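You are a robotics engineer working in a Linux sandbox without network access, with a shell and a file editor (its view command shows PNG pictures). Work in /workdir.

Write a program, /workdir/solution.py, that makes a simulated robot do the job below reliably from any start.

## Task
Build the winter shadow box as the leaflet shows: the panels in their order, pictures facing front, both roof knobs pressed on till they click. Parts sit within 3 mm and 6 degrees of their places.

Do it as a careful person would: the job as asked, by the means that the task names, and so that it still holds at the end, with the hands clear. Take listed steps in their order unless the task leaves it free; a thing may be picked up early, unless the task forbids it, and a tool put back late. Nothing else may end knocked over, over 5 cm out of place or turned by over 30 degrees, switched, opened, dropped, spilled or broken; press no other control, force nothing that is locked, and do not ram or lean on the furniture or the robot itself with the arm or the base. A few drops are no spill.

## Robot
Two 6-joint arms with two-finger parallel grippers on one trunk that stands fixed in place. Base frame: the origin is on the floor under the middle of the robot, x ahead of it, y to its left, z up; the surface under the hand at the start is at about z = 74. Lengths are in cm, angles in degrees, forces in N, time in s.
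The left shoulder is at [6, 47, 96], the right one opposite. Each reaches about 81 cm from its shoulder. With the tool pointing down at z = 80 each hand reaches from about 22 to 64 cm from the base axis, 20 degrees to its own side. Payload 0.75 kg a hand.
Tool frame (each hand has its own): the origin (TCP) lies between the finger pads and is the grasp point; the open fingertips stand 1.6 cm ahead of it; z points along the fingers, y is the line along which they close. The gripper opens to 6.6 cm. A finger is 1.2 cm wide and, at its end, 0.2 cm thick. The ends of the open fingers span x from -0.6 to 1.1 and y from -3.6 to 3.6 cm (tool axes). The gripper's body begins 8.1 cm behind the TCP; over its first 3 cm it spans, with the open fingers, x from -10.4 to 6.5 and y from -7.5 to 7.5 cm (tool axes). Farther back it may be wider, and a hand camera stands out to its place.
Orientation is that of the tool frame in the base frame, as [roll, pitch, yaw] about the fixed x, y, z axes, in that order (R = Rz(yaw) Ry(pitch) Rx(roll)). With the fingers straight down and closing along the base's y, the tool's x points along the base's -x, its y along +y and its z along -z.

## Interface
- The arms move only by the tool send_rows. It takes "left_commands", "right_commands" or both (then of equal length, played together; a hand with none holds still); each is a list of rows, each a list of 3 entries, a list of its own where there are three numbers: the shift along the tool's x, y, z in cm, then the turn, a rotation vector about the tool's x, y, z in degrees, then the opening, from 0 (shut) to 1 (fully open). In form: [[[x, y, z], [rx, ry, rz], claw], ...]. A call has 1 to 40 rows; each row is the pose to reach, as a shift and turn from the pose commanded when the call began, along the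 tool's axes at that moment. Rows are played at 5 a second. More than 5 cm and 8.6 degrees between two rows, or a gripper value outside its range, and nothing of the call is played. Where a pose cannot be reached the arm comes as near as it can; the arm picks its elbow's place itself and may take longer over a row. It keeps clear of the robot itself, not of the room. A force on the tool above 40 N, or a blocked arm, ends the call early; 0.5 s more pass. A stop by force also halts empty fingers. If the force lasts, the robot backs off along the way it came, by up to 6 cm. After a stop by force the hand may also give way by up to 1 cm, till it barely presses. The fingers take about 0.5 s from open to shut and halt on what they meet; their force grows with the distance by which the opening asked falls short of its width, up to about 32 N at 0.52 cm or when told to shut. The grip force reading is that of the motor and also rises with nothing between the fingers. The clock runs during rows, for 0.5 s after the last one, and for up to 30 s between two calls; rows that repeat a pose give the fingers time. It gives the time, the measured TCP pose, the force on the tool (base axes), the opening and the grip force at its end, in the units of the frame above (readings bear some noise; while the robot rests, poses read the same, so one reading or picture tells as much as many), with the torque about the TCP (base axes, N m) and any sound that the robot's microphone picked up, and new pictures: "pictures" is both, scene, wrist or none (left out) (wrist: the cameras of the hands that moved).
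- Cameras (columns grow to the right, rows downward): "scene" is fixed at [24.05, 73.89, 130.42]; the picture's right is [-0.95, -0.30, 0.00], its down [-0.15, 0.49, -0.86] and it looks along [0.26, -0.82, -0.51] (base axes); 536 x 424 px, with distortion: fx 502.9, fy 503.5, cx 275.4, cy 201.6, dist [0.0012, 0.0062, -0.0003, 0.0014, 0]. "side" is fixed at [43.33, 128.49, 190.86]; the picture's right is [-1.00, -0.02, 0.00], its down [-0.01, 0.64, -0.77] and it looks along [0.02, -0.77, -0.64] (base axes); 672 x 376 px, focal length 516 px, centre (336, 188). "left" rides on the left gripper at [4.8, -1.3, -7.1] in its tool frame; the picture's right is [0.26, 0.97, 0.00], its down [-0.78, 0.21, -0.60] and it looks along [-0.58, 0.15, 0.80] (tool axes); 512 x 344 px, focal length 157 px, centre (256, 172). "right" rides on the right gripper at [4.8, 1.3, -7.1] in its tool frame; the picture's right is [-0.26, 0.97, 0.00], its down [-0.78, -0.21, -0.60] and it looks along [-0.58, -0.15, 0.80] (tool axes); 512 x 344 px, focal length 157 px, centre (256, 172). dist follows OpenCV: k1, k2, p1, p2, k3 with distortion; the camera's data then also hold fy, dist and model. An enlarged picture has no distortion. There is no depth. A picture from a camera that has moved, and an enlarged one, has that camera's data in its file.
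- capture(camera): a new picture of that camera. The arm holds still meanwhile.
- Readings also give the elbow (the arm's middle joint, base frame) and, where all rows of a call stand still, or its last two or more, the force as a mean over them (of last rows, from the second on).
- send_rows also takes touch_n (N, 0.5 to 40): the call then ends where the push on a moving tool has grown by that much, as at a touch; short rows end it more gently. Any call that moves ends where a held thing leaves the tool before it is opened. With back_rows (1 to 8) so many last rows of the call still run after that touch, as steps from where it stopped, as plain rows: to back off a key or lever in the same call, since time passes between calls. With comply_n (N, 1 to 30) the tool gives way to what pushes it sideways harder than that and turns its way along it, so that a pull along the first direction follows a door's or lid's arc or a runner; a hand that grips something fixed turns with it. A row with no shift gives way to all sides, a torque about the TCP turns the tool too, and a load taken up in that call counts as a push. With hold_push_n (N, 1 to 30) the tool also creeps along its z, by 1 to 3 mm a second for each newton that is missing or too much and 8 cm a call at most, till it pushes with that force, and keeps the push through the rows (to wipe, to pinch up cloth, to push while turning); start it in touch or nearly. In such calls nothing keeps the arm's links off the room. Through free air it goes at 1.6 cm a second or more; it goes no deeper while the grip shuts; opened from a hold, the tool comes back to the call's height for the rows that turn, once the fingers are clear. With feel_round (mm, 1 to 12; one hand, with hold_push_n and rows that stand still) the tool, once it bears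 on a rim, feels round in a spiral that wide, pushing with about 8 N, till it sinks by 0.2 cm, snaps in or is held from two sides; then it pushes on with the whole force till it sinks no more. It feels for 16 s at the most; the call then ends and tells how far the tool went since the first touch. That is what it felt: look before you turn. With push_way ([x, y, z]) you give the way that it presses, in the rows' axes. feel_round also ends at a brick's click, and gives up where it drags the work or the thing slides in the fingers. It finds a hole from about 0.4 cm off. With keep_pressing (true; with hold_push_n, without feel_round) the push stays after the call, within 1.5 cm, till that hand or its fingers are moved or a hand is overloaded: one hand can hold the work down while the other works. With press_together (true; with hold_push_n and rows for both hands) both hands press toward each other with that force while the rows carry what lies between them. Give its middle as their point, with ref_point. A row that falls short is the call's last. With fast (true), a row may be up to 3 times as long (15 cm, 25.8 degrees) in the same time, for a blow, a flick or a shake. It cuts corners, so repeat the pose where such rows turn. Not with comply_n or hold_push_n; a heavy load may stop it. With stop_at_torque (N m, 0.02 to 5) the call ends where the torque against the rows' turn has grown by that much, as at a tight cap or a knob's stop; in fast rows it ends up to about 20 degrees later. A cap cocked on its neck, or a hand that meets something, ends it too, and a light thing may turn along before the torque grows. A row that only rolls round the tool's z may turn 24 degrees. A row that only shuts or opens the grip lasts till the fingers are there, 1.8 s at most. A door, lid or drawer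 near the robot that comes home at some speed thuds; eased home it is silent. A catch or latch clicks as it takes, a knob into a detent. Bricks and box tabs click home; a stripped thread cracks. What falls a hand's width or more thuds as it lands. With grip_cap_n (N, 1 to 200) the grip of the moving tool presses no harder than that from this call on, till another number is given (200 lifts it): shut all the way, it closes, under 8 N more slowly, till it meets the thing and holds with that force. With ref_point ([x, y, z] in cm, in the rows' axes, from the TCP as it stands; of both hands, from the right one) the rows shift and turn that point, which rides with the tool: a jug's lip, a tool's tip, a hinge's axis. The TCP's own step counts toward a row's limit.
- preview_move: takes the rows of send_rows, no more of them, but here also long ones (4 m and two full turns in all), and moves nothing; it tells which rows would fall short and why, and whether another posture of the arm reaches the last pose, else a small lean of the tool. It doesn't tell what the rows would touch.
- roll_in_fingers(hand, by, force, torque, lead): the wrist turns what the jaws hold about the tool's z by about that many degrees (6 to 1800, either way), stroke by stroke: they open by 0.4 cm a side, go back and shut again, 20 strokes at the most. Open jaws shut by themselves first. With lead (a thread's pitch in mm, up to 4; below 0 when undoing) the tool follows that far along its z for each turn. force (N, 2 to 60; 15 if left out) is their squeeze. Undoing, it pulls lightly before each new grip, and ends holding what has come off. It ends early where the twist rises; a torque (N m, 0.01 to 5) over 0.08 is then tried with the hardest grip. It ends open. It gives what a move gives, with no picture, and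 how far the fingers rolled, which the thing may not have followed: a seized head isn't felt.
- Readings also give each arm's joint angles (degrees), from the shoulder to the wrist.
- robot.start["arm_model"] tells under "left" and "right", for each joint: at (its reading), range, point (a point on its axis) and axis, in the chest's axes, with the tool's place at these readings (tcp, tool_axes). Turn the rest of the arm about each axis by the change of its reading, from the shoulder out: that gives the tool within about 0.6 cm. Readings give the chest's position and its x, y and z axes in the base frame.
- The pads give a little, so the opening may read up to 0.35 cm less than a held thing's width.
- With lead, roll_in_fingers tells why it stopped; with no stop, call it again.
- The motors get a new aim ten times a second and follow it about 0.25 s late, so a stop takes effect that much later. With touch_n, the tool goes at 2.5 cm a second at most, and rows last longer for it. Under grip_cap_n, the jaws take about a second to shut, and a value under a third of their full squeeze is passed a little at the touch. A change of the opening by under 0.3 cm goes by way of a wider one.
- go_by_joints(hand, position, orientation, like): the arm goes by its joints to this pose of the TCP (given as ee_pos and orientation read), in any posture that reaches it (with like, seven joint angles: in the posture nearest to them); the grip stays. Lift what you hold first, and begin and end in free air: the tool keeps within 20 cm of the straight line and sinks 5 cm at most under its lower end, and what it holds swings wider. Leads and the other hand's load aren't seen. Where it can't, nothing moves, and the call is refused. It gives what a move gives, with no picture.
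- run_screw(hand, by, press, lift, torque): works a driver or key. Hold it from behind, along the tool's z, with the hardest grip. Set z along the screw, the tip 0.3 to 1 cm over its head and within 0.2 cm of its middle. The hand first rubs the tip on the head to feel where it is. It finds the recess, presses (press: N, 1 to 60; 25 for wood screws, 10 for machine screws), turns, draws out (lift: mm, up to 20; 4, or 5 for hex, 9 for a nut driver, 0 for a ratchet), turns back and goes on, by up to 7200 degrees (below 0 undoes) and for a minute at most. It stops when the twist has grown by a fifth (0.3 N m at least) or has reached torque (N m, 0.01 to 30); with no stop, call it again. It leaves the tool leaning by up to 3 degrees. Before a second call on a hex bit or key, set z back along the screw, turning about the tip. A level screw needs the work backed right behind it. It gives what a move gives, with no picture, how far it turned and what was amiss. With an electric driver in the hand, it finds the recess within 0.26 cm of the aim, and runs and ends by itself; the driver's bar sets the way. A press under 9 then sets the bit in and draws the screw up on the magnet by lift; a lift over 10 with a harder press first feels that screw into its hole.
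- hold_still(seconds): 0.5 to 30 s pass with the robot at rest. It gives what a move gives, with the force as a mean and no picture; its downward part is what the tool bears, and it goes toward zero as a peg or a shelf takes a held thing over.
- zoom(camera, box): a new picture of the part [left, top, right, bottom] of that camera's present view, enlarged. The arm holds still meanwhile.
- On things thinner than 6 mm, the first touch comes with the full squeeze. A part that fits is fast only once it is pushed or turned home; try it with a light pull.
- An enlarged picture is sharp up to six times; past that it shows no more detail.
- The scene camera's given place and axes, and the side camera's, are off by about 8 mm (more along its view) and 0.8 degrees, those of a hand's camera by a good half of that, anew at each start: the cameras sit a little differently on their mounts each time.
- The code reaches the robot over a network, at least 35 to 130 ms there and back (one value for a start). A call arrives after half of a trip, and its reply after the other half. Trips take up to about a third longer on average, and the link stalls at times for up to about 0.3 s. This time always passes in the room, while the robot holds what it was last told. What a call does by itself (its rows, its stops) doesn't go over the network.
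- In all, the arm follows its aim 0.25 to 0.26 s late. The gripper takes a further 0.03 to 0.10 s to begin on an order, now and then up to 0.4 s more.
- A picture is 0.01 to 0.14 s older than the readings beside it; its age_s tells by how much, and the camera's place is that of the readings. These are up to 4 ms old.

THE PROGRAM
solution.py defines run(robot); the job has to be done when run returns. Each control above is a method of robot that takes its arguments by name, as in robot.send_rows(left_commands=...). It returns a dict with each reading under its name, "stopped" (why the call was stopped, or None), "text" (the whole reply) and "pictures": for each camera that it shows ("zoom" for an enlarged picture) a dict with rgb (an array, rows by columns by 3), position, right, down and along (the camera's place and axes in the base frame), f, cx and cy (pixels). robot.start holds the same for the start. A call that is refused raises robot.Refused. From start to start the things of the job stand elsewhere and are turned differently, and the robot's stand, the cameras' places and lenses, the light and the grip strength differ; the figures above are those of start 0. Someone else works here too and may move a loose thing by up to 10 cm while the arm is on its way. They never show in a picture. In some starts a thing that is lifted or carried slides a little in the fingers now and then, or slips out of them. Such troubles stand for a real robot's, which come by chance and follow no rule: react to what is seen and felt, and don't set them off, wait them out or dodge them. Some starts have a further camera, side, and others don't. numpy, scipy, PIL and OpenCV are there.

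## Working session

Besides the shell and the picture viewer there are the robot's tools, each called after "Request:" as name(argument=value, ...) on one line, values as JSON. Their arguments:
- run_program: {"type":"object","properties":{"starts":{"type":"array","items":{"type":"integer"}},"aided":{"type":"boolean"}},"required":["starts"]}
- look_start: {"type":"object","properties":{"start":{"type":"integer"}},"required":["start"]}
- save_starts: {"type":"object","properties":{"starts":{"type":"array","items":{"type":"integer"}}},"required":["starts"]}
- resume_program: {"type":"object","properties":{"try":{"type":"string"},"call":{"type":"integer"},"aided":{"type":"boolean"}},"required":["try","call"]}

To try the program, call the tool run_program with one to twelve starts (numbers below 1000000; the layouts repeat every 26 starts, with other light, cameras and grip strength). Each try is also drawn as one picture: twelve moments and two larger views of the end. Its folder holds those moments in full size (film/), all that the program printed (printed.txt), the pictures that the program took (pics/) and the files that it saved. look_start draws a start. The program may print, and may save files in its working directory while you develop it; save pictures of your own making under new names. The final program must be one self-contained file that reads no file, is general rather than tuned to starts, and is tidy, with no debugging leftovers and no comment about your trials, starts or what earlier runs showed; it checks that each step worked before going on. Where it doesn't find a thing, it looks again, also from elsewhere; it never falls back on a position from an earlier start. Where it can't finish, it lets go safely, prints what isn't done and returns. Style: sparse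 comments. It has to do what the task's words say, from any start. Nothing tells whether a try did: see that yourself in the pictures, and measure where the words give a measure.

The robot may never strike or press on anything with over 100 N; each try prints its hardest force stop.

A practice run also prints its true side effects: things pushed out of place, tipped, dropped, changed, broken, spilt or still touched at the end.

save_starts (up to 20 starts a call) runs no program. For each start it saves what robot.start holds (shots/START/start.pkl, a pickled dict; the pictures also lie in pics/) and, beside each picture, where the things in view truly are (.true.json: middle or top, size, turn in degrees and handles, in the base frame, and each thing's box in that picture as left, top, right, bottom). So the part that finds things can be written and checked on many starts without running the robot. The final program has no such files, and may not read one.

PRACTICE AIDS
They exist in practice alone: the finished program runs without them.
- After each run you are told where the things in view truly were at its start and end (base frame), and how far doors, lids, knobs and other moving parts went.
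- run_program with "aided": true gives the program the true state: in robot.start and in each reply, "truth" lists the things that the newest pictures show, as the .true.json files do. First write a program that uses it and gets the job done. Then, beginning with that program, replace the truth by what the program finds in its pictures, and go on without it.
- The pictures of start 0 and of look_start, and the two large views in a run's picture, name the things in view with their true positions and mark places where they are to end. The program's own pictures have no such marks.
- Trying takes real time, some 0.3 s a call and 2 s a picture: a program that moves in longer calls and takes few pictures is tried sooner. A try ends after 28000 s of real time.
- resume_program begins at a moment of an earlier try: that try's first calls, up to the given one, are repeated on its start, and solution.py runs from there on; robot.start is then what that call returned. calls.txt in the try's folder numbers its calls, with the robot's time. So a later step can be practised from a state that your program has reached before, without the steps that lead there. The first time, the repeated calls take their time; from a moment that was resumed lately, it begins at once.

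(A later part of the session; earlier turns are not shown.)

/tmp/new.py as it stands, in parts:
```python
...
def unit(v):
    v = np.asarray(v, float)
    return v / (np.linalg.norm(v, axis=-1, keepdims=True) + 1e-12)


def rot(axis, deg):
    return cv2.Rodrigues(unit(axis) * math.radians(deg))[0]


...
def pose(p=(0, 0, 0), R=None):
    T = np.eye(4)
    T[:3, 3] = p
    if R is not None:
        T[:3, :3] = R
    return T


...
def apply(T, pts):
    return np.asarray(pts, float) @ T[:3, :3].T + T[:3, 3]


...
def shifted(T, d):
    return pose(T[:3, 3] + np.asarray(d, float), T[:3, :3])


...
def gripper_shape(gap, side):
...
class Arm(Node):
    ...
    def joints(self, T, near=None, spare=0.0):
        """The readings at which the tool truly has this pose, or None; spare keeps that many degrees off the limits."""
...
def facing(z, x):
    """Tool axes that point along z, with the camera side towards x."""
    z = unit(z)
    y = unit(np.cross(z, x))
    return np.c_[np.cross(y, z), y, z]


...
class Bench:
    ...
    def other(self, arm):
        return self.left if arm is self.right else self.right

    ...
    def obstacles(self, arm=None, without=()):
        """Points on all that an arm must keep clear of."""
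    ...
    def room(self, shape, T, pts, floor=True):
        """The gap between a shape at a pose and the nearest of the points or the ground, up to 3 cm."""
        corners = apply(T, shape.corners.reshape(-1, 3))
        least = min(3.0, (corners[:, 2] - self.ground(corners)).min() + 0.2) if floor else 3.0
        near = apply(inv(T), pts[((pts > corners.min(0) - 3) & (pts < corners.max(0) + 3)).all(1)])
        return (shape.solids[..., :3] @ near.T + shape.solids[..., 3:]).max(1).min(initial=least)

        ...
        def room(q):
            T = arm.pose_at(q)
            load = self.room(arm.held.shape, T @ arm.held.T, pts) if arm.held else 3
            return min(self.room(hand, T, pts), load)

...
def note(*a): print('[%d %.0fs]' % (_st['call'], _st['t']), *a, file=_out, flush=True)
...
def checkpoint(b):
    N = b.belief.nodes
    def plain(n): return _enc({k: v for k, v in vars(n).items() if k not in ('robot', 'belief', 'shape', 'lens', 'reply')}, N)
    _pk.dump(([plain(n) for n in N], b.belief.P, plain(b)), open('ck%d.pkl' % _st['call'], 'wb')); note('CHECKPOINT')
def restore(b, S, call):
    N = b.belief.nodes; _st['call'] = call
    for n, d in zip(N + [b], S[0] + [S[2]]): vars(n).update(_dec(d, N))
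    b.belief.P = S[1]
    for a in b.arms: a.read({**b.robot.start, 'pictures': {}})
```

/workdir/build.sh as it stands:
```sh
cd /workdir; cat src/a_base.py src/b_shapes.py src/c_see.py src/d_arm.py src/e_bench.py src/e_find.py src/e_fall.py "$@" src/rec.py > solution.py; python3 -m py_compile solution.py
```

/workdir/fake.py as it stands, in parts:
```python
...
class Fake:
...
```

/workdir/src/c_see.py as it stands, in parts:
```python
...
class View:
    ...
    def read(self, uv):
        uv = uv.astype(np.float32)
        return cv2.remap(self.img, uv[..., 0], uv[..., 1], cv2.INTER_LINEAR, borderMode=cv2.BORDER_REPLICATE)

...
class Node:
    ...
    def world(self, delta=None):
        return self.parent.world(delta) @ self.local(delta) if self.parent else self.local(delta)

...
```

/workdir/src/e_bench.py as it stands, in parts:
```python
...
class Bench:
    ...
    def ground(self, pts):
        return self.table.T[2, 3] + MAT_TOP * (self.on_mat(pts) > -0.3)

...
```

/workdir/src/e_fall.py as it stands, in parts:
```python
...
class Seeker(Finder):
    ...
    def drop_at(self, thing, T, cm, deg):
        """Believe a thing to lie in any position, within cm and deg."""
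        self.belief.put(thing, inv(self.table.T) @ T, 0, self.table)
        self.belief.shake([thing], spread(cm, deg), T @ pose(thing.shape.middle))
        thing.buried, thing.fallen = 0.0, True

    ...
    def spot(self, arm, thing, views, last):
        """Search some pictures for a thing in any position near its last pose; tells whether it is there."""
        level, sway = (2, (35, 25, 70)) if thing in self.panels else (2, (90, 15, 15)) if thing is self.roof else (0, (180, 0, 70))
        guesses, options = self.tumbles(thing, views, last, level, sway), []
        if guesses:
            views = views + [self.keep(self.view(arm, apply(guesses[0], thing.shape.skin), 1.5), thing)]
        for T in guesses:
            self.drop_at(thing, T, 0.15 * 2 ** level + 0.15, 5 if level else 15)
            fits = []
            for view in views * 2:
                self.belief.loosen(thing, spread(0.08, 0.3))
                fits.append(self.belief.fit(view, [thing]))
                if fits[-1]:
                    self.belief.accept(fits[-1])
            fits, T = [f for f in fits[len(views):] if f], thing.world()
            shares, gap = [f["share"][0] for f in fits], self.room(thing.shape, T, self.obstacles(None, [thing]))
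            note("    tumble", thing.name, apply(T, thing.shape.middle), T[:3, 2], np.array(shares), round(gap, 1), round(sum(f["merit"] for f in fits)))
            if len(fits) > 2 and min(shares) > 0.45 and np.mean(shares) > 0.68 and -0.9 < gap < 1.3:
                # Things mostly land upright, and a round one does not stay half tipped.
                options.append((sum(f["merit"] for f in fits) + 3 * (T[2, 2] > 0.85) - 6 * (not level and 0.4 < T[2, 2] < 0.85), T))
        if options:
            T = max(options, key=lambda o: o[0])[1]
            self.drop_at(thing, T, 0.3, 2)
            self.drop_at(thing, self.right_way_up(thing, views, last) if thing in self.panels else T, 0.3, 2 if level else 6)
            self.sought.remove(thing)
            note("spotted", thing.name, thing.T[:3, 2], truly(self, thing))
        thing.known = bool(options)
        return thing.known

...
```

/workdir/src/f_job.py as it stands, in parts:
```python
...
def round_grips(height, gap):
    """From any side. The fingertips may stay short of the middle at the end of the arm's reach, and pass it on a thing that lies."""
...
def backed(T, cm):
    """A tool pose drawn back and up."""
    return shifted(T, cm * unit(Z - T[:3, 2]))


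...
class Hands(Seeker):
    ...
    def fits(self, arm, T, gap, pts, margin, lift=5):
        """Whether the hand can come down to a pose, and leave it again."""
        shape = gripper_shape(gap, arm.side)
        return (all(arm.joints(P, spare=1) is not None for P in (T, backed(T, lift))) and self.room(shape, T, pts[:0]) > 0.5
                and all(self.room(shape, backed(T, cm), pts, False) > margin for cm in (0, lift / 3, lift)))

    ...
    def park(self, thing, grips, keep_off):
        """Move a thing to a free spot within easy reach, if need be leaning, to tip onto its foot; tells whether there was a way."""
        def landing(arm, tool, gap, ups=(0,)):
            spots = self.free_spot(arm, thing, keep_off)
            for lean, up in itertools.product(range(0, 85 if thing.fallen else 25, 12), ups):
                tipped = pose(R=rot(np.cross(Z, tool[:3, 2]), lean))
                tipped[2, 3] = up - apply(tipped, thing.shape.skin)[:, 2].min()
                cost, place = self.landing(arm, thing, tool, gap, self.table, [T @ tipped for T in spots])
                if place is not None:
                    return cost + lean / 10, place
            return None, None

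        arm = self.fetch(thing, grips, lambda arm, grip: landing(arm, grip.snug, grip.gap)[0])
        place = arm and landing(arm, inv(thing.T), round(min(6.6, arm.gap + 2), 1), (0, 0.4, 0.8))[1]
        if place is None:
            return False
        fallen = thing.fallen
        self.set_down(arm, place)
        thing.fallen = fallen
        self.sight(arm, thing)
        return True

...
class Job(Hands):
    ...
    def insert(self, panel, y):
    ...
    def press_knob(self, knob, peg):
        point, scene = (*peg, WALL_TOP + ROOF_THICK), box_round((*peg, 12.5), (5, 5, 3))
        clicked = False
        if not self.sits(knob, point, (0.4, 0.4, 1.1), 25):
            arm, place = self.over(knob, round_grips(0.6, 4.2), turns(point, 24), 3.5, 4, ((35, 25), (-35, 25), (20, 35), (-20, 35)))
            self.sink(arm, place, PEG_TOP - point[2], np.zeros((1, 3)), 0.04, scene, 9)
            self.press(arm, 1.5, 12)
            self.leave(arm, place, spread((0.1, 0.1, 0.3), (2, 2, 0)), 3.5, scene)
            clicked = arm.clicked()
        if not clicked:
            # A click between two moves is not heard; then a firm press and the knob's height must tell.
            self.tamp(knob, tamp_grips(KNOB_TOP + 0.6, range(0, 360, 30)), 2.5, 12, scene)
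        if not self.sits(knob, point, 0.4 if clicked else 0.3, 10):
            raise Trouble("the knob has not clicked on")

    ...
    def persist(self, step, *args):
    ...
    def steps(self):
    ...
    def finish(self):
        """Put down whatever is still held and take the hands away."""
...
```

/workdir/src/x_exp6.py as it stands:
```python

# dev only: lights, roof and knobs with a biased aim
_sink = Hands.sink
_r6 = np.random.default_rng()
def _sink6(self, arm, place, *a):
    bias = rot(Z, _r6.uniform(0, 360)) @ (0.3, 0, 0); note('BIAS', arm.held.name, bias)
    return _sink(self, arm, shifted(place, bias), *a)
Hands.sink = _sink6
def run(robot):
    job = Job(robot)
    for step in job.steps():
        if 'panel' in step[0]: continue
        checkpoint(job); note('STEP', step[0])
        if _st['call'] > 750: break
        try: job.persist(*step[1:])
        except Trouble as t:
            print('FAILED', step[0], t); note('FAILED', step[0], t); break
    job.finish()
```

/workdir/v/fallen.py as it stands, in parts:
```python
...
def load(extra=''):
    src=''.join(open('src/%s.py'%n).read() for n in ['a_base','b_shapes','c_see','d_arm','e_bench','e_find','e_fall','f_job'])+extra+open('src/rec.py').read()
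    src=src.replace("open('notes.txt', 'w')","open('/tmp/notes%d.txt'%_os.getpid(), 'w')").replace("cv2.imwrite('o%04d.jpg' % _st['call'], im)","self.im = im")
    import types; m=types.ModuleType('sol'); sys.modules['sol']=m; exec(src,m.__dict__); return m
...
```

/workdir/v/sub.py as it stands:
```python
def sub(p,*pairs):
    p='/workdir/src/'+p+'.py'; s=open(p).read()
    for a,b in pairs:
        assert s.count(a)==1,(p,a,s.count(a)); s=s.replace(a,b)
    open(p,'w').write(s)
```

View /tmp/m.png

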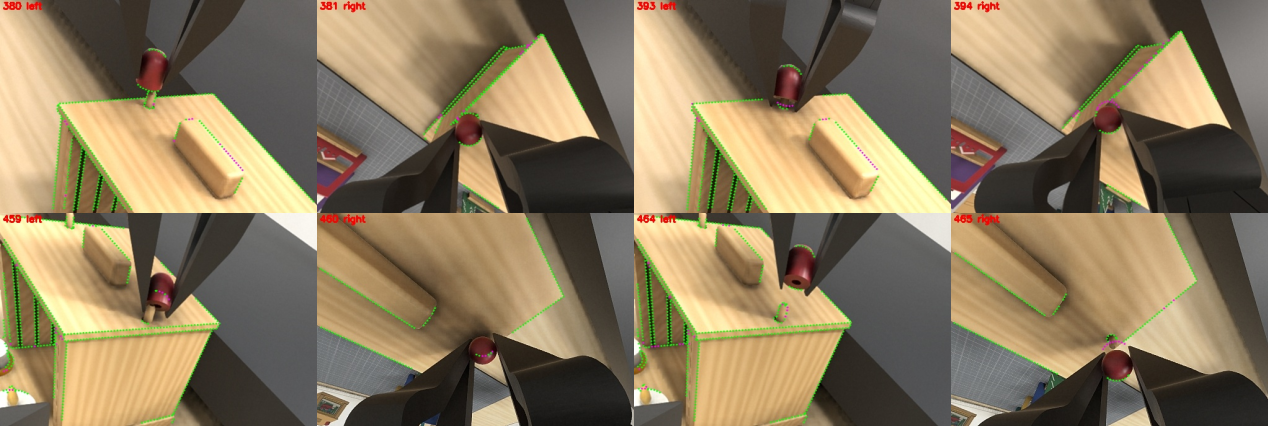

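```bash
cd /workdir && sh build.sh src/f_job.py && cat > v/pk3.py <<'EOF'
import sys,pickle
src=open('/workdir/fake.py').read().split("G['run'](Fake())")[0]
sys.argv=['x','19']; sys.path.insert(0,'/workdir'); exec(src)
job=Job(Fake()); restore(job,pickle.load(open('/workdir/runs/029_start331/ck422.pkl','rb')),422)
K=job.knobs[0]; print(job.table.T[2,3], K.shape.middle)
z=unit(np.array([-.5,-.86,.04])); R=facing(z,Z)
for zz in (74.66,74.9):
    T=pose(np.array([31.44,19.12,zz])-R@K.shape.middle,R); job.drop_at(K,T,.3,6)
    W=K.world(); own=apply(W,K.shape.skin)
    import collections; C=collections.Counter()
    for arm in job.arms:
        pts=job.obstacles(arm,[job.other(arm),K])
        for g in round_grips(.6,4.2):
            P=W@g.tool
            if arm.joints(P,spare=1) is None: continue
            sh=gripper_shape(g.gap,arm.side)
            C[arm.name,g.kind,'floor' if job.room(sh,P,pts[:0])<=.5 else 'own' if not job.fits(arm,P,g.gap,own,.2) else 'obst' if not job.fits(arm,P,g.gap,pts,.25) else 'OK']+=1
    print(zz,{k:v for k,v in C.items() if k[0]=='left'})
EOF
python3 v/pk3.py
```

```text
74.0524903202395 [0.   0.   0.93]
74.66 {('left', 8, 'floor'): 16, ('left', -8, 'floor'): 14, ('left', 16, 'floor'): 24, ('left', -16, 'floor'): 26, ('left', 25, 'floor'): 26, ('left', -25, 'floor'): 30, ('left', 35, 'floor'): 28, ('left', -35, 'floor'): 32, ('left', 45, 'floor'): 56, ('left', -45, 'floor'): 32, ('left', -52, 'obst'): 8, ('left', -52, 'floor'): 56, ('left', -58, 'obst'): 8, ('left', -58, 'floor'): 56, ('left', 45, 'obst'): 4, ('left', 70, 'floor'): 24, ('left', -70, 'floor'): 30, ('left', 85, 'floor'): 14, ('left', -85, 'floor'): 18, ('left', 100, 'floor'): 16, ('left', -100, 'floor'): 16, ('left', 115, 'floor'): 18, ('left', -115, 'floor'): 16, ('left',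 130, 'floor'): 22, ('left', -130, 'floor'): 14}
74.9 {('left', 8, 'floor'): 18, ('left', -8, 'floor'): 18, ('left', 16, 'floor'): 24, ('left', -16, 'floor'): 28, ('left', 25, 'floor'): 26, ('left', -25, 'floor'): 30, ('left', 35, 'floor'): 26, ('left', 35, 'obst'): 2, ('left', -35, 'floor'): 32, ('left', 45, 'floor'): 51, ('left', 45, 'obst'): 9, ('left', -45, 'obst'): 2, ('left', -45, 'floor'): 30, ('left', -52, 'obst'): 10, ('left', -52, 'floor'): 54, ('left', -58, 'obst'): 12, ('left', -58, 'floor'): 52, ('left', 70, 'floor'): 22, ('left', 70, 'OK'): 2, ('left', -70, 'obst'): 2, ('left', -70, 'floor'): 28, ('left', 85, 'floor'): 12, ('left', 85, 'OK'): 2, ('left', -85, 'obst'): 2, ('left', -85, 'floor'): 16, ('left', 100, 'floor'): 14, ('left', 100, 'OK'): 2, ('left', -100, 'OK'): 2, ('left', -100, 'floor'): 14, ('left', 115, 'floor'): 18, ('left', -115, 'floor'): 16, ('left', 130, 'floor'): 22, ('left', -130, 'floor'): 14}
```

```bash
cd /workdir && cat src/x_drop.py src/x_exp5.py; grep -n "def sight" -A22 src/e_find.py
```

```text
# dev only: lets go of a held thing on its way, to see how it falls
_drop = {'armed': set(), 'open': False}
_rng = np.random.default_rng()
_play = Arm.play
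def _play2(self, path, **k):
    if self.held in _drop['armed'] and len(path) > 9 and not k:
        _drop['armed'].discard(self.held)
        n = int(_rng.integers(4, min(len(path), 36) + 1)); send = self.robot.send_rows
        def opened(**kw):
            rows = kw[self.name + '_commands']
            for r in rows[-2:]: r[2] = min(1.0, self.gap / 6.6 + 0.15)
            return send(**kw)
        self.robot.send_rows = opened
        _play(self, path[:n], hold=0, learn=False)
        del self.robot.send_rows
        self.fingers(0); self.gap = 0.0
        note('DROP', self.held.name, n, len(path), self.held.world()[:3, 3])
        return 'dropped'
    return _play(self, path, **k)
Arm.play = _play2

# dev only: the lights are let go on their way, up to twice each
def run(robot):
    job = Job(robot)
    for step in job.steps():
        checkpoint(job); note('STEP', step[0])
        if 'panel' in step[0]: break
        if step[0].startswith('tea'): _drop['armed'] = {step[2]}
        try: job.persist(*step[1:])
        except Trouble as t:
            print('FAILED', step[0], t); note('FAILED', step[0], t); job.finish()
            if not step[0].startswith('tea'): break
    job.finish()
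158:    def sight(self, arm, thing):
159-        """Look at a thing from close by; one that is not there is sought anew."""
160-        for doubt in (0.3, 1.2):
161-            if thing.fallen:
162-                self.belief.shake([thing], spread(0.7 * doubt, 7 * doubt), thing.world() @ pose(thing.shape.middle))
163-            elif thing.parent is self.table:
164-                self.belief.loosen(thing, spread((doubt, doubt, 0), (0, 0, 4 * doubt)))
165-            elif thing.parent is self.board:
166-                self.belief.loosen(thing, IN_SLOT)
167-                self.jolt(0.8 * (doubt > 1))
168-            elif thing.parent in self.arms:
169-                self.slide(thing.parent, 2 * doubt)
170-            if thing in self.look(arm, corners_of(thing), 2 + 2 * doubt):
171-                return
172-        if thing.parent is self.board:
173-            self.sought += [self.board] * (self.board not in self.sought)
174-        elif thing.parent is self.table or thing not in self.panels:
175-            self.sought.append(thing)
176-        raise Trouble("the %s is not where it was" % thing.name)
```

```bash
cd /workdir && cat > /tmp/e.py <<'EOF'
exec(open('/workdir/v/sub.py').read())
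sub('f_job',
('''        return (all(arm.joints(P, spare=1) is not None for P in (T, backed(T, lift))) and self.room(shape, T, pts[:0]) > 0.5
''','''        return (all(arm.joints(P, spare=1) is not None for P in (T, backed(T, lift))) and self.room(shape, T, pts[:0]) > min(0.5, margin + 0.1)
'''),
('(0, 0.4, 0.8))[1]','(0, 0.4, 0.8, 1.3))[1]'),
('''np.zeros((1, 3)), 0.04, scene, 9)''','''np.zeros((1, 3)), 0.04, scene, 2)  # pressed harder beside the peg, it would tip'''))
sub('e_fall',
('''            T = max(options, key=lambda o: o[0])[1]
''','''            T = max(options, key=lambda o: o[0])[1]
            skin = apply(T, thing.shape.skin)
            T = shifted(T, Z * max(0, (self.ground(skin) - skin[:, 2]).max()) * (not level))
'''))
EOF
python3 /tmp/e.py; grep -n "def ground" -A2 src/e_bench.py
cat > src/x_exp7.py <<'EOF'

# dev only: knob 1 with a biased aim, knob 2 let go on its way
_sink = Hands.sink
def _sink7(self, arm, place, *a):
    bias = rot(Z, _rng.uniform(0, 360)) @ (0.25 * (arm.held is self.knobs[0]), 0, 0); note('BIAS', arm.held.name, bias)
    return _sink(self, arm, shifted(place, bias), *a)
Hands.sink = _sink7
def run(robot):
    job = Job(robot)
    for step in job.steps():
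        if 'panel' in step[0] or 'tea' in step[0]: continue
        checkpoint(job); note('STEP', step[0])
        if step[0] == 'knob 2': _drop['armed'] = {step[2]}
        try: job.persist(*step[1:])
        except Trouble as t:
            print('FAILED', step[0], t); note('FAILED', step[0], t); job.finish()
            if not step[0].startswith('knob'): break
    job.finish()
EOF
sh build.sh src/f_job.py src/x_exp6.py; for s in $(seq 0 25); do echo $s; done | xargs -P2 -I{} sh -c 'echo {} $(python3 fake.py {} FAILED | grep -c FAILED)' | tr '\n' ';'
```

```text
52:    def ground(self, pts):
53-        return self.table.T[2, 3] + MAT_TOP * (self.on_mat(pts) > -0.3)
54-
0 0;1 0;2 0;3 0;4 0;5 0;6 0;7 0;8 0;9 0;10 0;11 0;12 0;13 0;14 0;15 0;16 0;17 0;18 0;19 0;20 0;21 0;22 0;23 0;24 0;25 0;
```

```bash
cd /workdir && cat > /tmp/e.py <<'EOF'
exec(open('/workdir/v/sub.py').read())
sub('e_fall',
('''            skin = apply(T, thing.shape.skin)
            T = shifted(T, Z * max(0, (self.ground(skin) - skin[:, 2]).max()) * (not level))
''','''            if thing in self.lights + self.knobs:
                skin = apply(T, thing.shape.skin)
                T = shifted(T, Z * max(0, self.ground(skin).min() - skin[:, 2].min()))
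'''))
EOF
python3 /tmp/e.py; sh build.sh src/f_job.py src/x_drop.py src/x_exp7.py; python3 - <<'EOF'
import ast;ast.parse(open('/workdir/solution.py').read())
EOF
```

```text
(no output)
```

Request:
run_program(starts=[336,337,338,339,340,341,342,344,345,346], aided=true)

```text
start 336: the program ran to its end; ended at 757 s after 398 calls; force stops 0; side effects: none; picture: runs/030_start336/film.png
truly, at the start (base frame, cm): grooved frame middle [37.7, -7.5, 81.1], turned -14.0 degrees; arch panel middle [59.8, 11.2, 79.6], turned -90.0 degrees; snowman panel middle [66.4, -23.2, 79.6], turned -90.0 degrees; fir panel middle [45.5, 11.2, 79.6], turned -90.0 degrees; cottage panel middle [52.6, -23.2, 79.6], turned -90.0 degrees; tower panel middle [66.5, 11.2, 79.6], turned -90.0 degrees; mountain panel middle [59.6, -23.2, 79.6], turned -90.0 degrees; sky panel middle [52.3, 11.2, 79.6], turned -90.0 degrees; roof board middle [62.6, -47.6, 75.6], turned -171.0 degrees; battery tea light middle [39.2, 15.6, 76.2], turned 109.0 degrees; battery tea light middle [58.3, 32.0, 76.4], turned 149.0 degrees; roof knob middle [45.1, -25.0, 75.6], turned 90.0 degrees; roof knob middle [45.1, -33.0, 75.6], turned 90.0 degrees; slotted kit board middle [55.6, -6.0, 75.1], turned -90.0 degrees
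truly, at the end (base frame, cm): grooved frame middle [30.1, 0.6, 80.7], turned -90.0 degrees; arch panel middle [59.8, 11.2, 79.6], turned -90.0 degrees; snowman panel middle [66.4, -23.2, 79.6], turned -90.0 degrees; fir panel middle [45.5, 11.2, 79.6], turned -90.0 degrees; cottage panel middle [52.6, -23.2, 79.6], turned -90.0 degrees; tower panel middle [66.5, 11.2, 79.6], turned -90.0 degrees; mountain panel middle [59.6, -23.2, 79.6], turned -90.0 degrees; sky panel middle [52.3, 11.2, 79.6], turned -90.0 degrees; roof board middle [27.5, 0.6, 87.0], turned -90.0 degrees; battery tea light middle [39.2, 15.6, 76.2], turned 109.0 degrees; battery tea light middle [58.3, 32.0, 76.4], turned 149.0 degrees; roof knob middle [27.5, 7.7, 87.4], turned -149.0 degrees; roof knob middle [24.8, -6.4, 87.3], turned 58.0 degrees
FAILED knob 2 the knob does not go down into its place
cpu 156 wall 1459

start 337: the program ran to its end; ended at 421 s after 188 calls; force stops 0; side effects: none; picture: runs/030_start337/film.png
truly, at the start (base frame, cm): grooved frame middle [47.8, -8.0, 81.3], turned 87.0 degrees; arch panel middle [59.9, 9.4, 79.6], turned -90.0 degrees; snowman panel middle [66.5, -25.0, 79.6], turned -90.0 degrees; fir panel middle [45.7, 9.4, 79.6], turned -90.0 degrees; cottage panel middle [52.7, -25.0, 79.6], turned -90.0 degrees; tower panel middle [66.7, 9.4, 79.6], turned -90.0 degrees; mountain panel middle [59.7, -25.0, 79.6], turned -90.0 degrees; sky panel middle [52.5, 9.4, 79.6], turned -90.0 degrees; roof board middle [69.9, -44.5, 75.7], turned 78.0 degrees; battery tea light middle [43.5, 25.9, 76.4], turned -114.0 degrees; battery tea light middle [57.7, 19.4, 76.4], turned -173.0 degrees; roof knob middle [44.8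, -28.2, 75.6], turned -105.0 degrees; roof knob middle [45.2, -34.8, 75.6], turned 90.0 degrees; slotted kit board middle [55.7, -7.8, 75.1], turned -90.0 degrees
truly, at the end (base frame, cm): grooved frame middle [29.9, -0.3, 80.7], turned -90.0 degrees; arch panel middle [59.9, 9.4, 79.6], turned -90.0 degrees; snowman panel middle [66.5, -25.0, 79.6], turned -90.0 degrees; fir panel middle [45.7, 9.4, 79.6], turned -90.0 degrees; cottage panel middle [52.7, -25.0, 79.6], turned -90.0 degrees; tower panel middle [66.7, 9.4, 79.6], turned -90.0 degrees; mountain panel middle [59.7, -25.0, 79.6], turned -90.0 degrees; sky panel middle [52.5, 9.4, 79.6], turned -90.0 degrees; roof board middle [27.4, -0.4, 87.0], turned 90.0 degrees; battery tea light middle [43.5, 25.9, 76.4], turned -114.0 degrees; battery tea light middle [57.7, 19.4, 76.4], turned -173.0 degrees; roof knob middle [27.4, -7.4, 87.4], turned 139.0 degrees; roof knob middle [27.3, 6.8, 87.4], turned -87.0 degrees
cpu 74 wall 796

start 338: the program ran to its end; ended at 413 s after 205 calls; force stops 0; side effects: none; picture: runs/030_start338/film.png
truly, at the start (base frame, cm): grooved frame middle [57.1, -2.0, 81.3], turned -90.0 degrees; arch panel middle [59.7, 15.2, 79.6], turned -90.0 degrees; snowman panel middle [66.3, -19.2, 79.6], turned -90.0 degrees; fir panel middle [45.5, 15.2, 79.6], turned -90.0 degrees; cottage panel middle [52.5, -19.2, 79.6], turned -90.0 degrees; tower panel middle [66.5, 15.2, 79.6], turned -90.0 degrees; mountain panel middle [59.5, -19.2, 79.6], turned -90.0 degrees; sky panel middle [52.3, 15.2, 79.6], turned -90.0 degrees; roof board middle [51.7, -40.0, 75.7], turned 83.0 degrees; battery tea light middle [53.2, 33.1, 76.4], turned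 -91.0 degrees; battery tea light middle [29.7, 26.4, 75.8], turned -100.0 degrees; roof knob middle [45.0, -21.0, 75.6], turned 90.0 degrees; roof knob middle [45.0, -29.0, 75.6], turned 90.0 degrees; slotted kit board middle [55.5, -2.0, 75.1], turned -90.0 degrees
truly, at the end (base frame, cm): grooved frame middle [29.9, 0.3, 80.7], turned -89.0 degrees; arch panel middle [59.7, 15.2, 79.6], turned -90.0 degrees; snowman panel middle [66.3, -19.2, 79.6], turned -90.0 degrees; fir panel middle [45.5, 15.2, 79.6], turned -90.0 degrees; cottage panel middle [52.5, -19.2, 79.6], turned -90.0 degrees; tower panel middle [66.5, 15.2, 79.6], turned -90.0 degrees; mountain panel middle [59.5, -19.2, 79.6], turned -90.0 degrees; sky panel middle [52.3, 15.2, 79.6], turned -90.0 degrees; roof board middle [27.4, 0.2, 87.0], turned 90.0 degrees; battery tea light middle [53.2, 33.1, 76.4], turned -91.0 degrees; battery tea light middle [29.7, 26.4, 75.8], turned -100.0 degrees; roof knob middle [31.2, -12.9, 75.0], turned 3.0 degrees; roof knob middle [27.2, 7.4, 87.4], turned -16.0 degrees
FAILED knob 2 the fingers do not get round the knob
cpu 81 wall 775

start 339: the program ran to its end; ended at 431 s after 203 calls; force stops 0; side effects: none; picture: runs/030_start339/film.png
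truly, at the start (base frame, cm): grooved frame middle [56.9, -2.4, 81.3], turned -90.0 degrees; arch panel middle [59.6, 14.8, 79.6], turned -90.0 degrees; snowman panel middle [66.0, -19.6, 79.6], turned -90.0 degrees; fir panel middle [45.4, 14.8, 79.6], turned -90.0 degrees; cottage panel middle [52.2, -19.6, 79.6], turned -90.0 degrees; tower panel middle [66.4, 14.8, 79.6], turned -90.0 degrees; mountain panel middle [59.2, -19.6, 79.6], turned -90.0 degrees; sky panel middle [52.2, 14.8, 79.6], turned -90.0 degrees; roof board middle [65.6, -42.6, 75.7], turned 162.0 degrees; battery tea light middle [35.6, -2.1, 75.8], turned -21.0 degrees; battery tea light middle [55.8, 31.0, 76.4], turned 60.0 degrees; roof knob middle [43.5, -20.4, 75.6], turned 167.0 degrees; roof knob middle [42.7, -29.1, 75.6], turned 43.0 degrees; slotted kit board middle [55.3, -2.4, 75.1], turned -90.0 degrees
truly, at the end (base frame, cm): grooved frame middle [29.5, -0.1, 80.7], turned -89.0 degrees; arch panel middle [59.6, 14.8, 79.6], turned -90.0 degrees; snowman panel middle [66.0, -19.6, 79.6], turned -90.0 degrees; fir panel middle [45.4, 14.8, 79.6], turned -90.0 degrees; cottage panel middle [52.2, -19.6, 79.6], turned -90.0 degrees; tower panel middle [66.4, 14.8, 79.6], turned -90.0 degrees; mountain panel middle [59.2, -19.6, 79.6], turned -90.0 degrees; sky panel middle [52.2, 14.8, 79.6], turned -90.0 degrees; roof board middle [27.0, -0.1, 87.0], turned -89.0 degrees; battery tea light middle [31.0, -23.8, 75.8], turned -157.0 degrees; battery tea light middle [55.8, 31.0, 76.4], turned 60.0 degrees; roof knob middle [27.0, -7.2, 87.4], turned 31.0 degrees; roof knob middle [26.8, 7.0, 87.4], turned -63.0 degrees
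cpu 83 wall 804

start 340: the program ran to its end; ended at 369 s after 180 calls; force stops 0; side effects: none; picture: runs/030_start340/film.png
truly, at the start (base frame, cm): grooved frame middle [57.1, -2.0, 81.3], turned -90.0 degrees; arch panel middle [59.7, 15.2, 79.6], turned -90.0 degrees; snowman panel middle [66.3, -19.2, 79.6], turned -90.0 degrees; fir panel middle [45.5, 15.2, 79.6], turned -90.0 degrees; cottage panel middle [52.5, -19.2, 79.6], turned -90.0 degrees; tower panel middle [66.5, 15.2, 79.6], turned -90.0 degrees; mountain panel middle [59.5, -19.2, 79.6], turned -90.0 degrees; sky panel middle [52.3, 15.2, 79.6], turned -90.0 degrees; roof board middle [60.1, -39.7, 75.7], turned -178.0 degrees; battery tea light middle [53.8, 25.3, 76.4], turned -114.0 degrees; battery tea light middle [40.7, 22.9, 76.4], turned 102.0 degrees; roof knob middle [45.0, -21.0, 75.6], turned 90.0 degrees; roof knob middle [45.0, -29.0, 75.6], turned 90.0 degrees; slotted kit board middle [55.5, -2.0, 75.1], turned -90.0 degrees
truly, at the end (base frame, cm): grooved frame middle [29.7, 0.2, 80.7], turned -89.0 degrees; arch panel middle [59.8, 15.2, 79.6], turned -90.0 degrees; snowman panel middle [66.3, -19.2, 79.6], turned -90.0 degrees; fir panel middle [45.5, 15.2, 79.6], turned -90.0 degrees; cottage panel middle [52.5, -19.2, 79.6], turned -90.0 degrees; tower panel middle [66.5, 15.2, 79.6], turned -90.0 degrees; mountain panel middle [59.5, -19.2, 79.6], turned -90.0 degrees; sky panel middle [52.3, 15.2, 79.6], turned -90.0 degrees; roof board middle [27.0, 0.1, 87.0], turned -89.0 degrees; battery tea light middle [53.8, 25.3, 76.4], turned -114.0 degrees; battery tea light middle [40.7, 22.9, 76.4], turned 102.0 degrees; roof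 knob middle [27.0, 7.2, 87.4], turned -144.0 degrees; roof knob middle [27.3, -7.0, 87.4], turned -4.0 degrees
cpu 72 wall 718

start 341: the program ran to its end; ended at 388 s after 186 calls; force stops 0; side effects: none; picture: runs/030_start341/film.png
truly, at the start (base frame, cm): grooved frame middle [56.8, -1.2, 81.3], turned -91.0 degrees; arch panel middle [59.7, 15.9, 79.6], turned -91.0 degrees; snowman panel middle [65.8, -18.6, 79.6], turned -91.0 degrees; fir panel middle [45.5, 16.1, 79.6], turned -91.0 degrees; cottage panel middle [52.0, -18.4, 79.6], turned -91.0 degrees; tower panel middle [66.5, 15.8, 79.6], turned -91.0 degrees; mountain panel middle [59.0, -18.5, 79.6], turned -91.0 degrees; sky panel middle [52.3, 16.0, 79.6], turned -91.0 degrees; roof board middle [61.9, -40.1, 75.7], turned -120.0 degrees; battery tea light middle [41.2, 35.6, 76.4], turned -139.0 degrees; battery tea light middle [53.1, 34.5, 76.4], turned -172.0 degrees; roof knob middle [44.5, -20.1, 75.6], turned 89.0 degrees; roof knob middle [43.5, -29.8, 75.6], turned 133.0 degrees; slotted kit board middle [55.2, -1.2, 75.1], turned -91.0 degrees
truly, at the end (base frame, cm): grooved frame middle [29.8, -0.3, 80.7], turned -89.0 degrees; arch panel middle [59.7, 15.9, 79.6], turned -91.0 degrees; snowman panel middle [65.8, -18.6, 79.6], turned -91.0 degrees; fir panel middle [45.5, 16.1, 79.6], turned -91.0 degrees; cottage panel middle [52.0, -18.4, 79.6], turned -91.0 degrees; tower panel middle [66.5, 15.8, 79.6], turned -91.0 degrees; mountain panel middle [59.0, -18.5, 79.6], turned -91.0 degrees; sky panel middle [52.3, 16.0, 79.6], turned -91.0 degrees; roof board middle [27.3, -0.3, 87.0], turned -89.0 degrees; battery tea light middle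 [41.2, 35.6, 76.4], turned -139.0 degrees; battery tea light middle [53.1, 34.5, 76.4], turned -172.0 degrees; roof knob middle [27.0, 6.8, 87.4], turned -136.0 degrees; roof knob middle [27.4, -7.4, 87.4], turned 106.0 degrees
cpu 70 wall 745

start 342: the program ran to its end; ended at 838 s after 446 calls; force stops 0; side effects: none; picture: runs/030_start342/film.png
truly, at the start (base frame, cm): grooved frame middle [57.1, -2.0, 81.3], turned -90.0 degrees; arch panel middle [59.7, 15.2, 79.6], turned -90.0 degrees; snowman panel middle [66.3, -19.2, 79.6], turned -90.0 degrees; fir panel middle [45.5, 15.2, 79.6], turned -90.0 degrees; cottage panel middle [52.5, -19.2, 79.6], turned -90.0 degrees; tower panel middle [66.5, 15.2, 79.6], turned -90.0 degrees; mountain panel middle [59.5, -19.2, 79.6], turned -90.0 degrees; sky panel middle [52.3, 15.2, 79.6], turned -90.0 degrees; roof board middle [62.4, -42.8, 75.6], turned -114.0 degrees; battery tea light middle [54.1, 36.1, 76.4], turned -65.0 degrees; battery tea light middle [62.6, 26.5, 76.4], turned 148.0 degrees; roof knob middle [45.0, -21.0, 75.6], turned 90.0 degrees; roof knob middle [45.0, -29.0, 75.6], turned 90.0 degrees; slotted kit board middle [55.5, -2.0, 75.1], turned -90.0 degrees
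truly, at the end (base frame, cm): grooved frame middle [29.8, 0.3, 80.7], turned -89.0 degrees; arch panel middle [59.7, 15.2, 79.6], turned -90.0 degrees; snowman panel middle [66.3, -19.2, 79.6], turned -90.0 degrees; fir panel middle [45.5, 15.2, 79.6], turned -90.0 degrees; cottage panel middle [52.5, -19.2, 79.6], turned -90.0 degrees; tower panel middle [66.5, 15.2, 79.6], turned -90.0 degrees; mountain panel middle [59.5, -19.2, 79.6], turned -90.0 degrees; sky panel middle [52.3, 15.2, 79.6], turned -90.0 degrees; roof board middle [27.1, 0.2, 87.0], turned -89.0 degrees; battery tea light middle [54.1, 36.1, 76.4], turned -65.0 degrees; battery tea light middle [62.6, 26.5, 76.4], turned 148.0 degrees; roof knob middle [27.5, -5.4, 87.3], turned -97.0 degrees; roof knob middle [27.1, 7.4, 87.4], turned -30.0 degrees
FAILED knob 2 the knob cannot be brought to its place
cpu 145 wall 1634

start 344: the program ran to its end; ended at 432 s after 206 calls; force stops 2, the hardest at 40 N; side effects: none; picture: runs/030_start344/film.png
truly, at the start (base frame, cm): grooved frame middle [56.9, 1.3, 81.3], turned -88.0 degrees; arch panel middle [59.1, 18.6, 79.6], turned -88.0 degrees; snowman panel middle [66.6, -15.6, 79.6], turned -88.0 degrees; fir panel middle [44.9, 18.2, 79.6], turned -88.0 degrees; cottage panel middle [52.8, -16.0, 79.6], turned -88.0 degrees; tower panel middle [65.9, 18.8, 79.6], turned -88.0 degrees; mountain panel middle [59.8, -15.8, 79.6], turned -88.0 degrees; sky panel middle [51.7, 18.4, 79.6], turned -88.0 degrees; roof board middle [59.0, -33.7, 75.7], turned 23.0 degrees; battery tea light middle [40.8, -0.4, 76.4], turned 23.0 degrees; battery tea light middle [38.9, 23.8, 76.3], turned -95.0 degrees; roof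 knob middle [45.4, -18.0, 75.6], turned 92.0 degrees; roof knob middle [45.6, -26.0, 75.6], turned 92.0 degrees; slotted kit board middle [55.3, 1.3, 75.1], turned -88.0 degrees
truly, at the end (base frame, cm): grooved frame middle [30.0, -0.3, 80.7], turned -90.0 degrees; arch panel middle [59.1, 18.6, 79.6], turned -88.0 degrees; snowman panel middle [66.6, -15.6, 79.6], turned -88.0 degrees; fir panel middle [44.9, 18.2, 79.6], turned -88.0 degrees; cottage panel middle [52.8, -16.0, 79.6], turned -88.0 degrees; tower panel middle [65.9, 18.8, 79.6], turned -88.0 degrees; mountain panel middle [59.8, -15.8, 79.6], turned -88.0 degrees; sky panel middle [51.7, 18.4, 79.6], turned -88.0 degrees; roof board middle [27.3, -0.4, 87.0], turned 90.0 degrees; battery tea light middle [31.0, -24.2, 75.8], turned -157.0 degrees; battery tea light middle [38.9, 23.8, 76.3], turned -95.0 degrees; roof knob middle [27.4, -7.4, 87.4], turned 16.0 degrees; roof knob middle [27.4, 6.8, 87.4], turned -6.0 degrees
cpu 82 wall 822

start 345: the program ran to its end; ended at 379 s after 183 calls; force stops 0; side effects: none; picture: runs/030_start345/film.png
truly, at the start (base frame, cm): grooved frame middle [57.1, -2.0, 81.3], turned -90.0 degrees; arch panel middle [59.7, 15.2, 79.6], turned -90.0 degrees; snowman panel middle [66.3, -19.2, 79.6], turned -90.0 degrees; fir panel middle [45.5, 15.2, 79.6], turned -90.0 degrees; cottage panel middle [52.5, -19.2, 79.6], turned -90.0 degrees; tower panel middle [66.5, 15.2, 79.6], turned -90.0 degrees; mountain panel middle [59.5, -19.2, 79.6], turned -90.0 degrees; sky panel middle [52.3, 15.2, 79.6], turned -90.0 degrees; roof board middle [64.8, -36.5, 75.7], turned 176.0 degrees; battery tea light middle [40.8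, 17.0, 76.4], turned 2.0 degrees; battery tea light middle [36.3, 24.1, 75.8], turned -132.0 degrees; roof knob middle [45.0, -21.0, 75.6], turned 90.0 degrees; roof knob middle [46.6, -29.0, 75.6], turned -30.0 degrees; slotted kit board middle [55.5, -2.0, 75.1], turned -90.0 degrees
truly, at the end (base frame, cm): grooved frame middle [29.6, 0.1, 80.7], turned -88.0 degrees; arch panel middle [59.8, 15.2, 79.6], turned -90.0 degrees; snowman panel middle [66.3, -19.2, 79.6], turned -90.0 degrees; fir panel middle [45.5, 15.2, 79.6], turned -90.0 degrees; cottage panel middle [52.5, -19.2, 79.6], turned -90.0 degrees; tower panel middle [66.5, 15.2, 79.6], turned -90.0 degrees; mountain panel middle [59.5, -19.2, 79.6], turned -90.0 degrees; sky panel middle [52.3, 15.2, 79.6], turned -90.0 degrees; roof board middle [26.9, 0.0, 87.0], turned -88.0 degrees; battery tea light middle [40.8, 17.0, 76.4], turned 3.0 degrees; battery tea light middle [36.3, 24.1, 75.8], turned -132.0 degrees; roof knob middle [27.2, -7.0, 87.4], turned -19.0 degrees; roof knob middle [26.8, 7.1, 87.4], turned -138.0 degrees
cpu 75 wall 744

start 346: the program ran to its end; ended at 472 s after 209 calls; force stops 1, the hardest at 40 N; side effects: none; picture: runs/030_start346/film.png
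truly, at the start (base frame, cm): grooved frame middle [38.4, -6.5, 81.1], turned 47.0 degrees; arch panel middle [59.7, 15.2, 79.6], turned -90.0 degrees; snowman panel middle [66.3, -19.2, 79.6], turned -90.0 degrees; fir panel middle [45.5, 15.2, 79.6], turned -90.0 degrees; cottage panel middle [52.5, -19.2, 79.6], turned -90.0 degrees; tower panel middle [66.5, 15.2, 79.6], turned -90.0 degrees; mountain panel middle [59.5, -19.2, 79.6], turned -90.0 degrees; sky panel middle [52.3, 15.2, 79.6], turned -90.0 degrees; roof board middle [66.4, -42.3, 75.7], turned -64.0 degrees; battery tea light middle [44.5, 26.7, 76.4], turned -169.0 degrees; battery tea light middle [66.2, 30.5, 76.4], turned -175.0 degrees; roof knob middle [45.0, -21.0, 75.6], turned 90.0 degrees; roof knob middle [45.0, -29.0, 75.6], turned 90.0 degrees; slotted kit board middle [55.5, -2.0, 75.1], turned -90.0 degrees
truly, at the end (base frame, cm): grooved frame middle [30.0, 0.1, 80.7], turned -89.0 degrees; arch panel middle [59.7, 15.2, 79.6], turned -90.0 degrees; snowman panel middle [66.3, -19.2, 79.6], turned -90.0 degrees; fir panel middle [45.5, 15.2, 79.6], turned -90.0 degrees; cottage panel middle [52.5, -19.2, 79.6], turned -90.0 degrees; tower panel middle [66.5, 15.2, 79.6], turned -90.0 degrees; mountain panel middle [59.5, -19.2, 79.6], turned -90.0 degrees; sky panel middle [52.3, 15.2, 79.6], turned -90.0 degrees; roof board middle [27.4, 0.1, 87.0], turned -89.0 degrees; battery tea light middle [44.5, 26.7, 76.4], turned -170.0 degrees; battery tea light middle [66.2, 30.5, 76.4], turned -175.0 degrees; roof knob middle [27.5, -7.0, 87.4], turned -73.0 degrees; roof knob middle [27.2, 7.2, 87.4], turned -13.0 degrees
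cpu 110 wall 904
```

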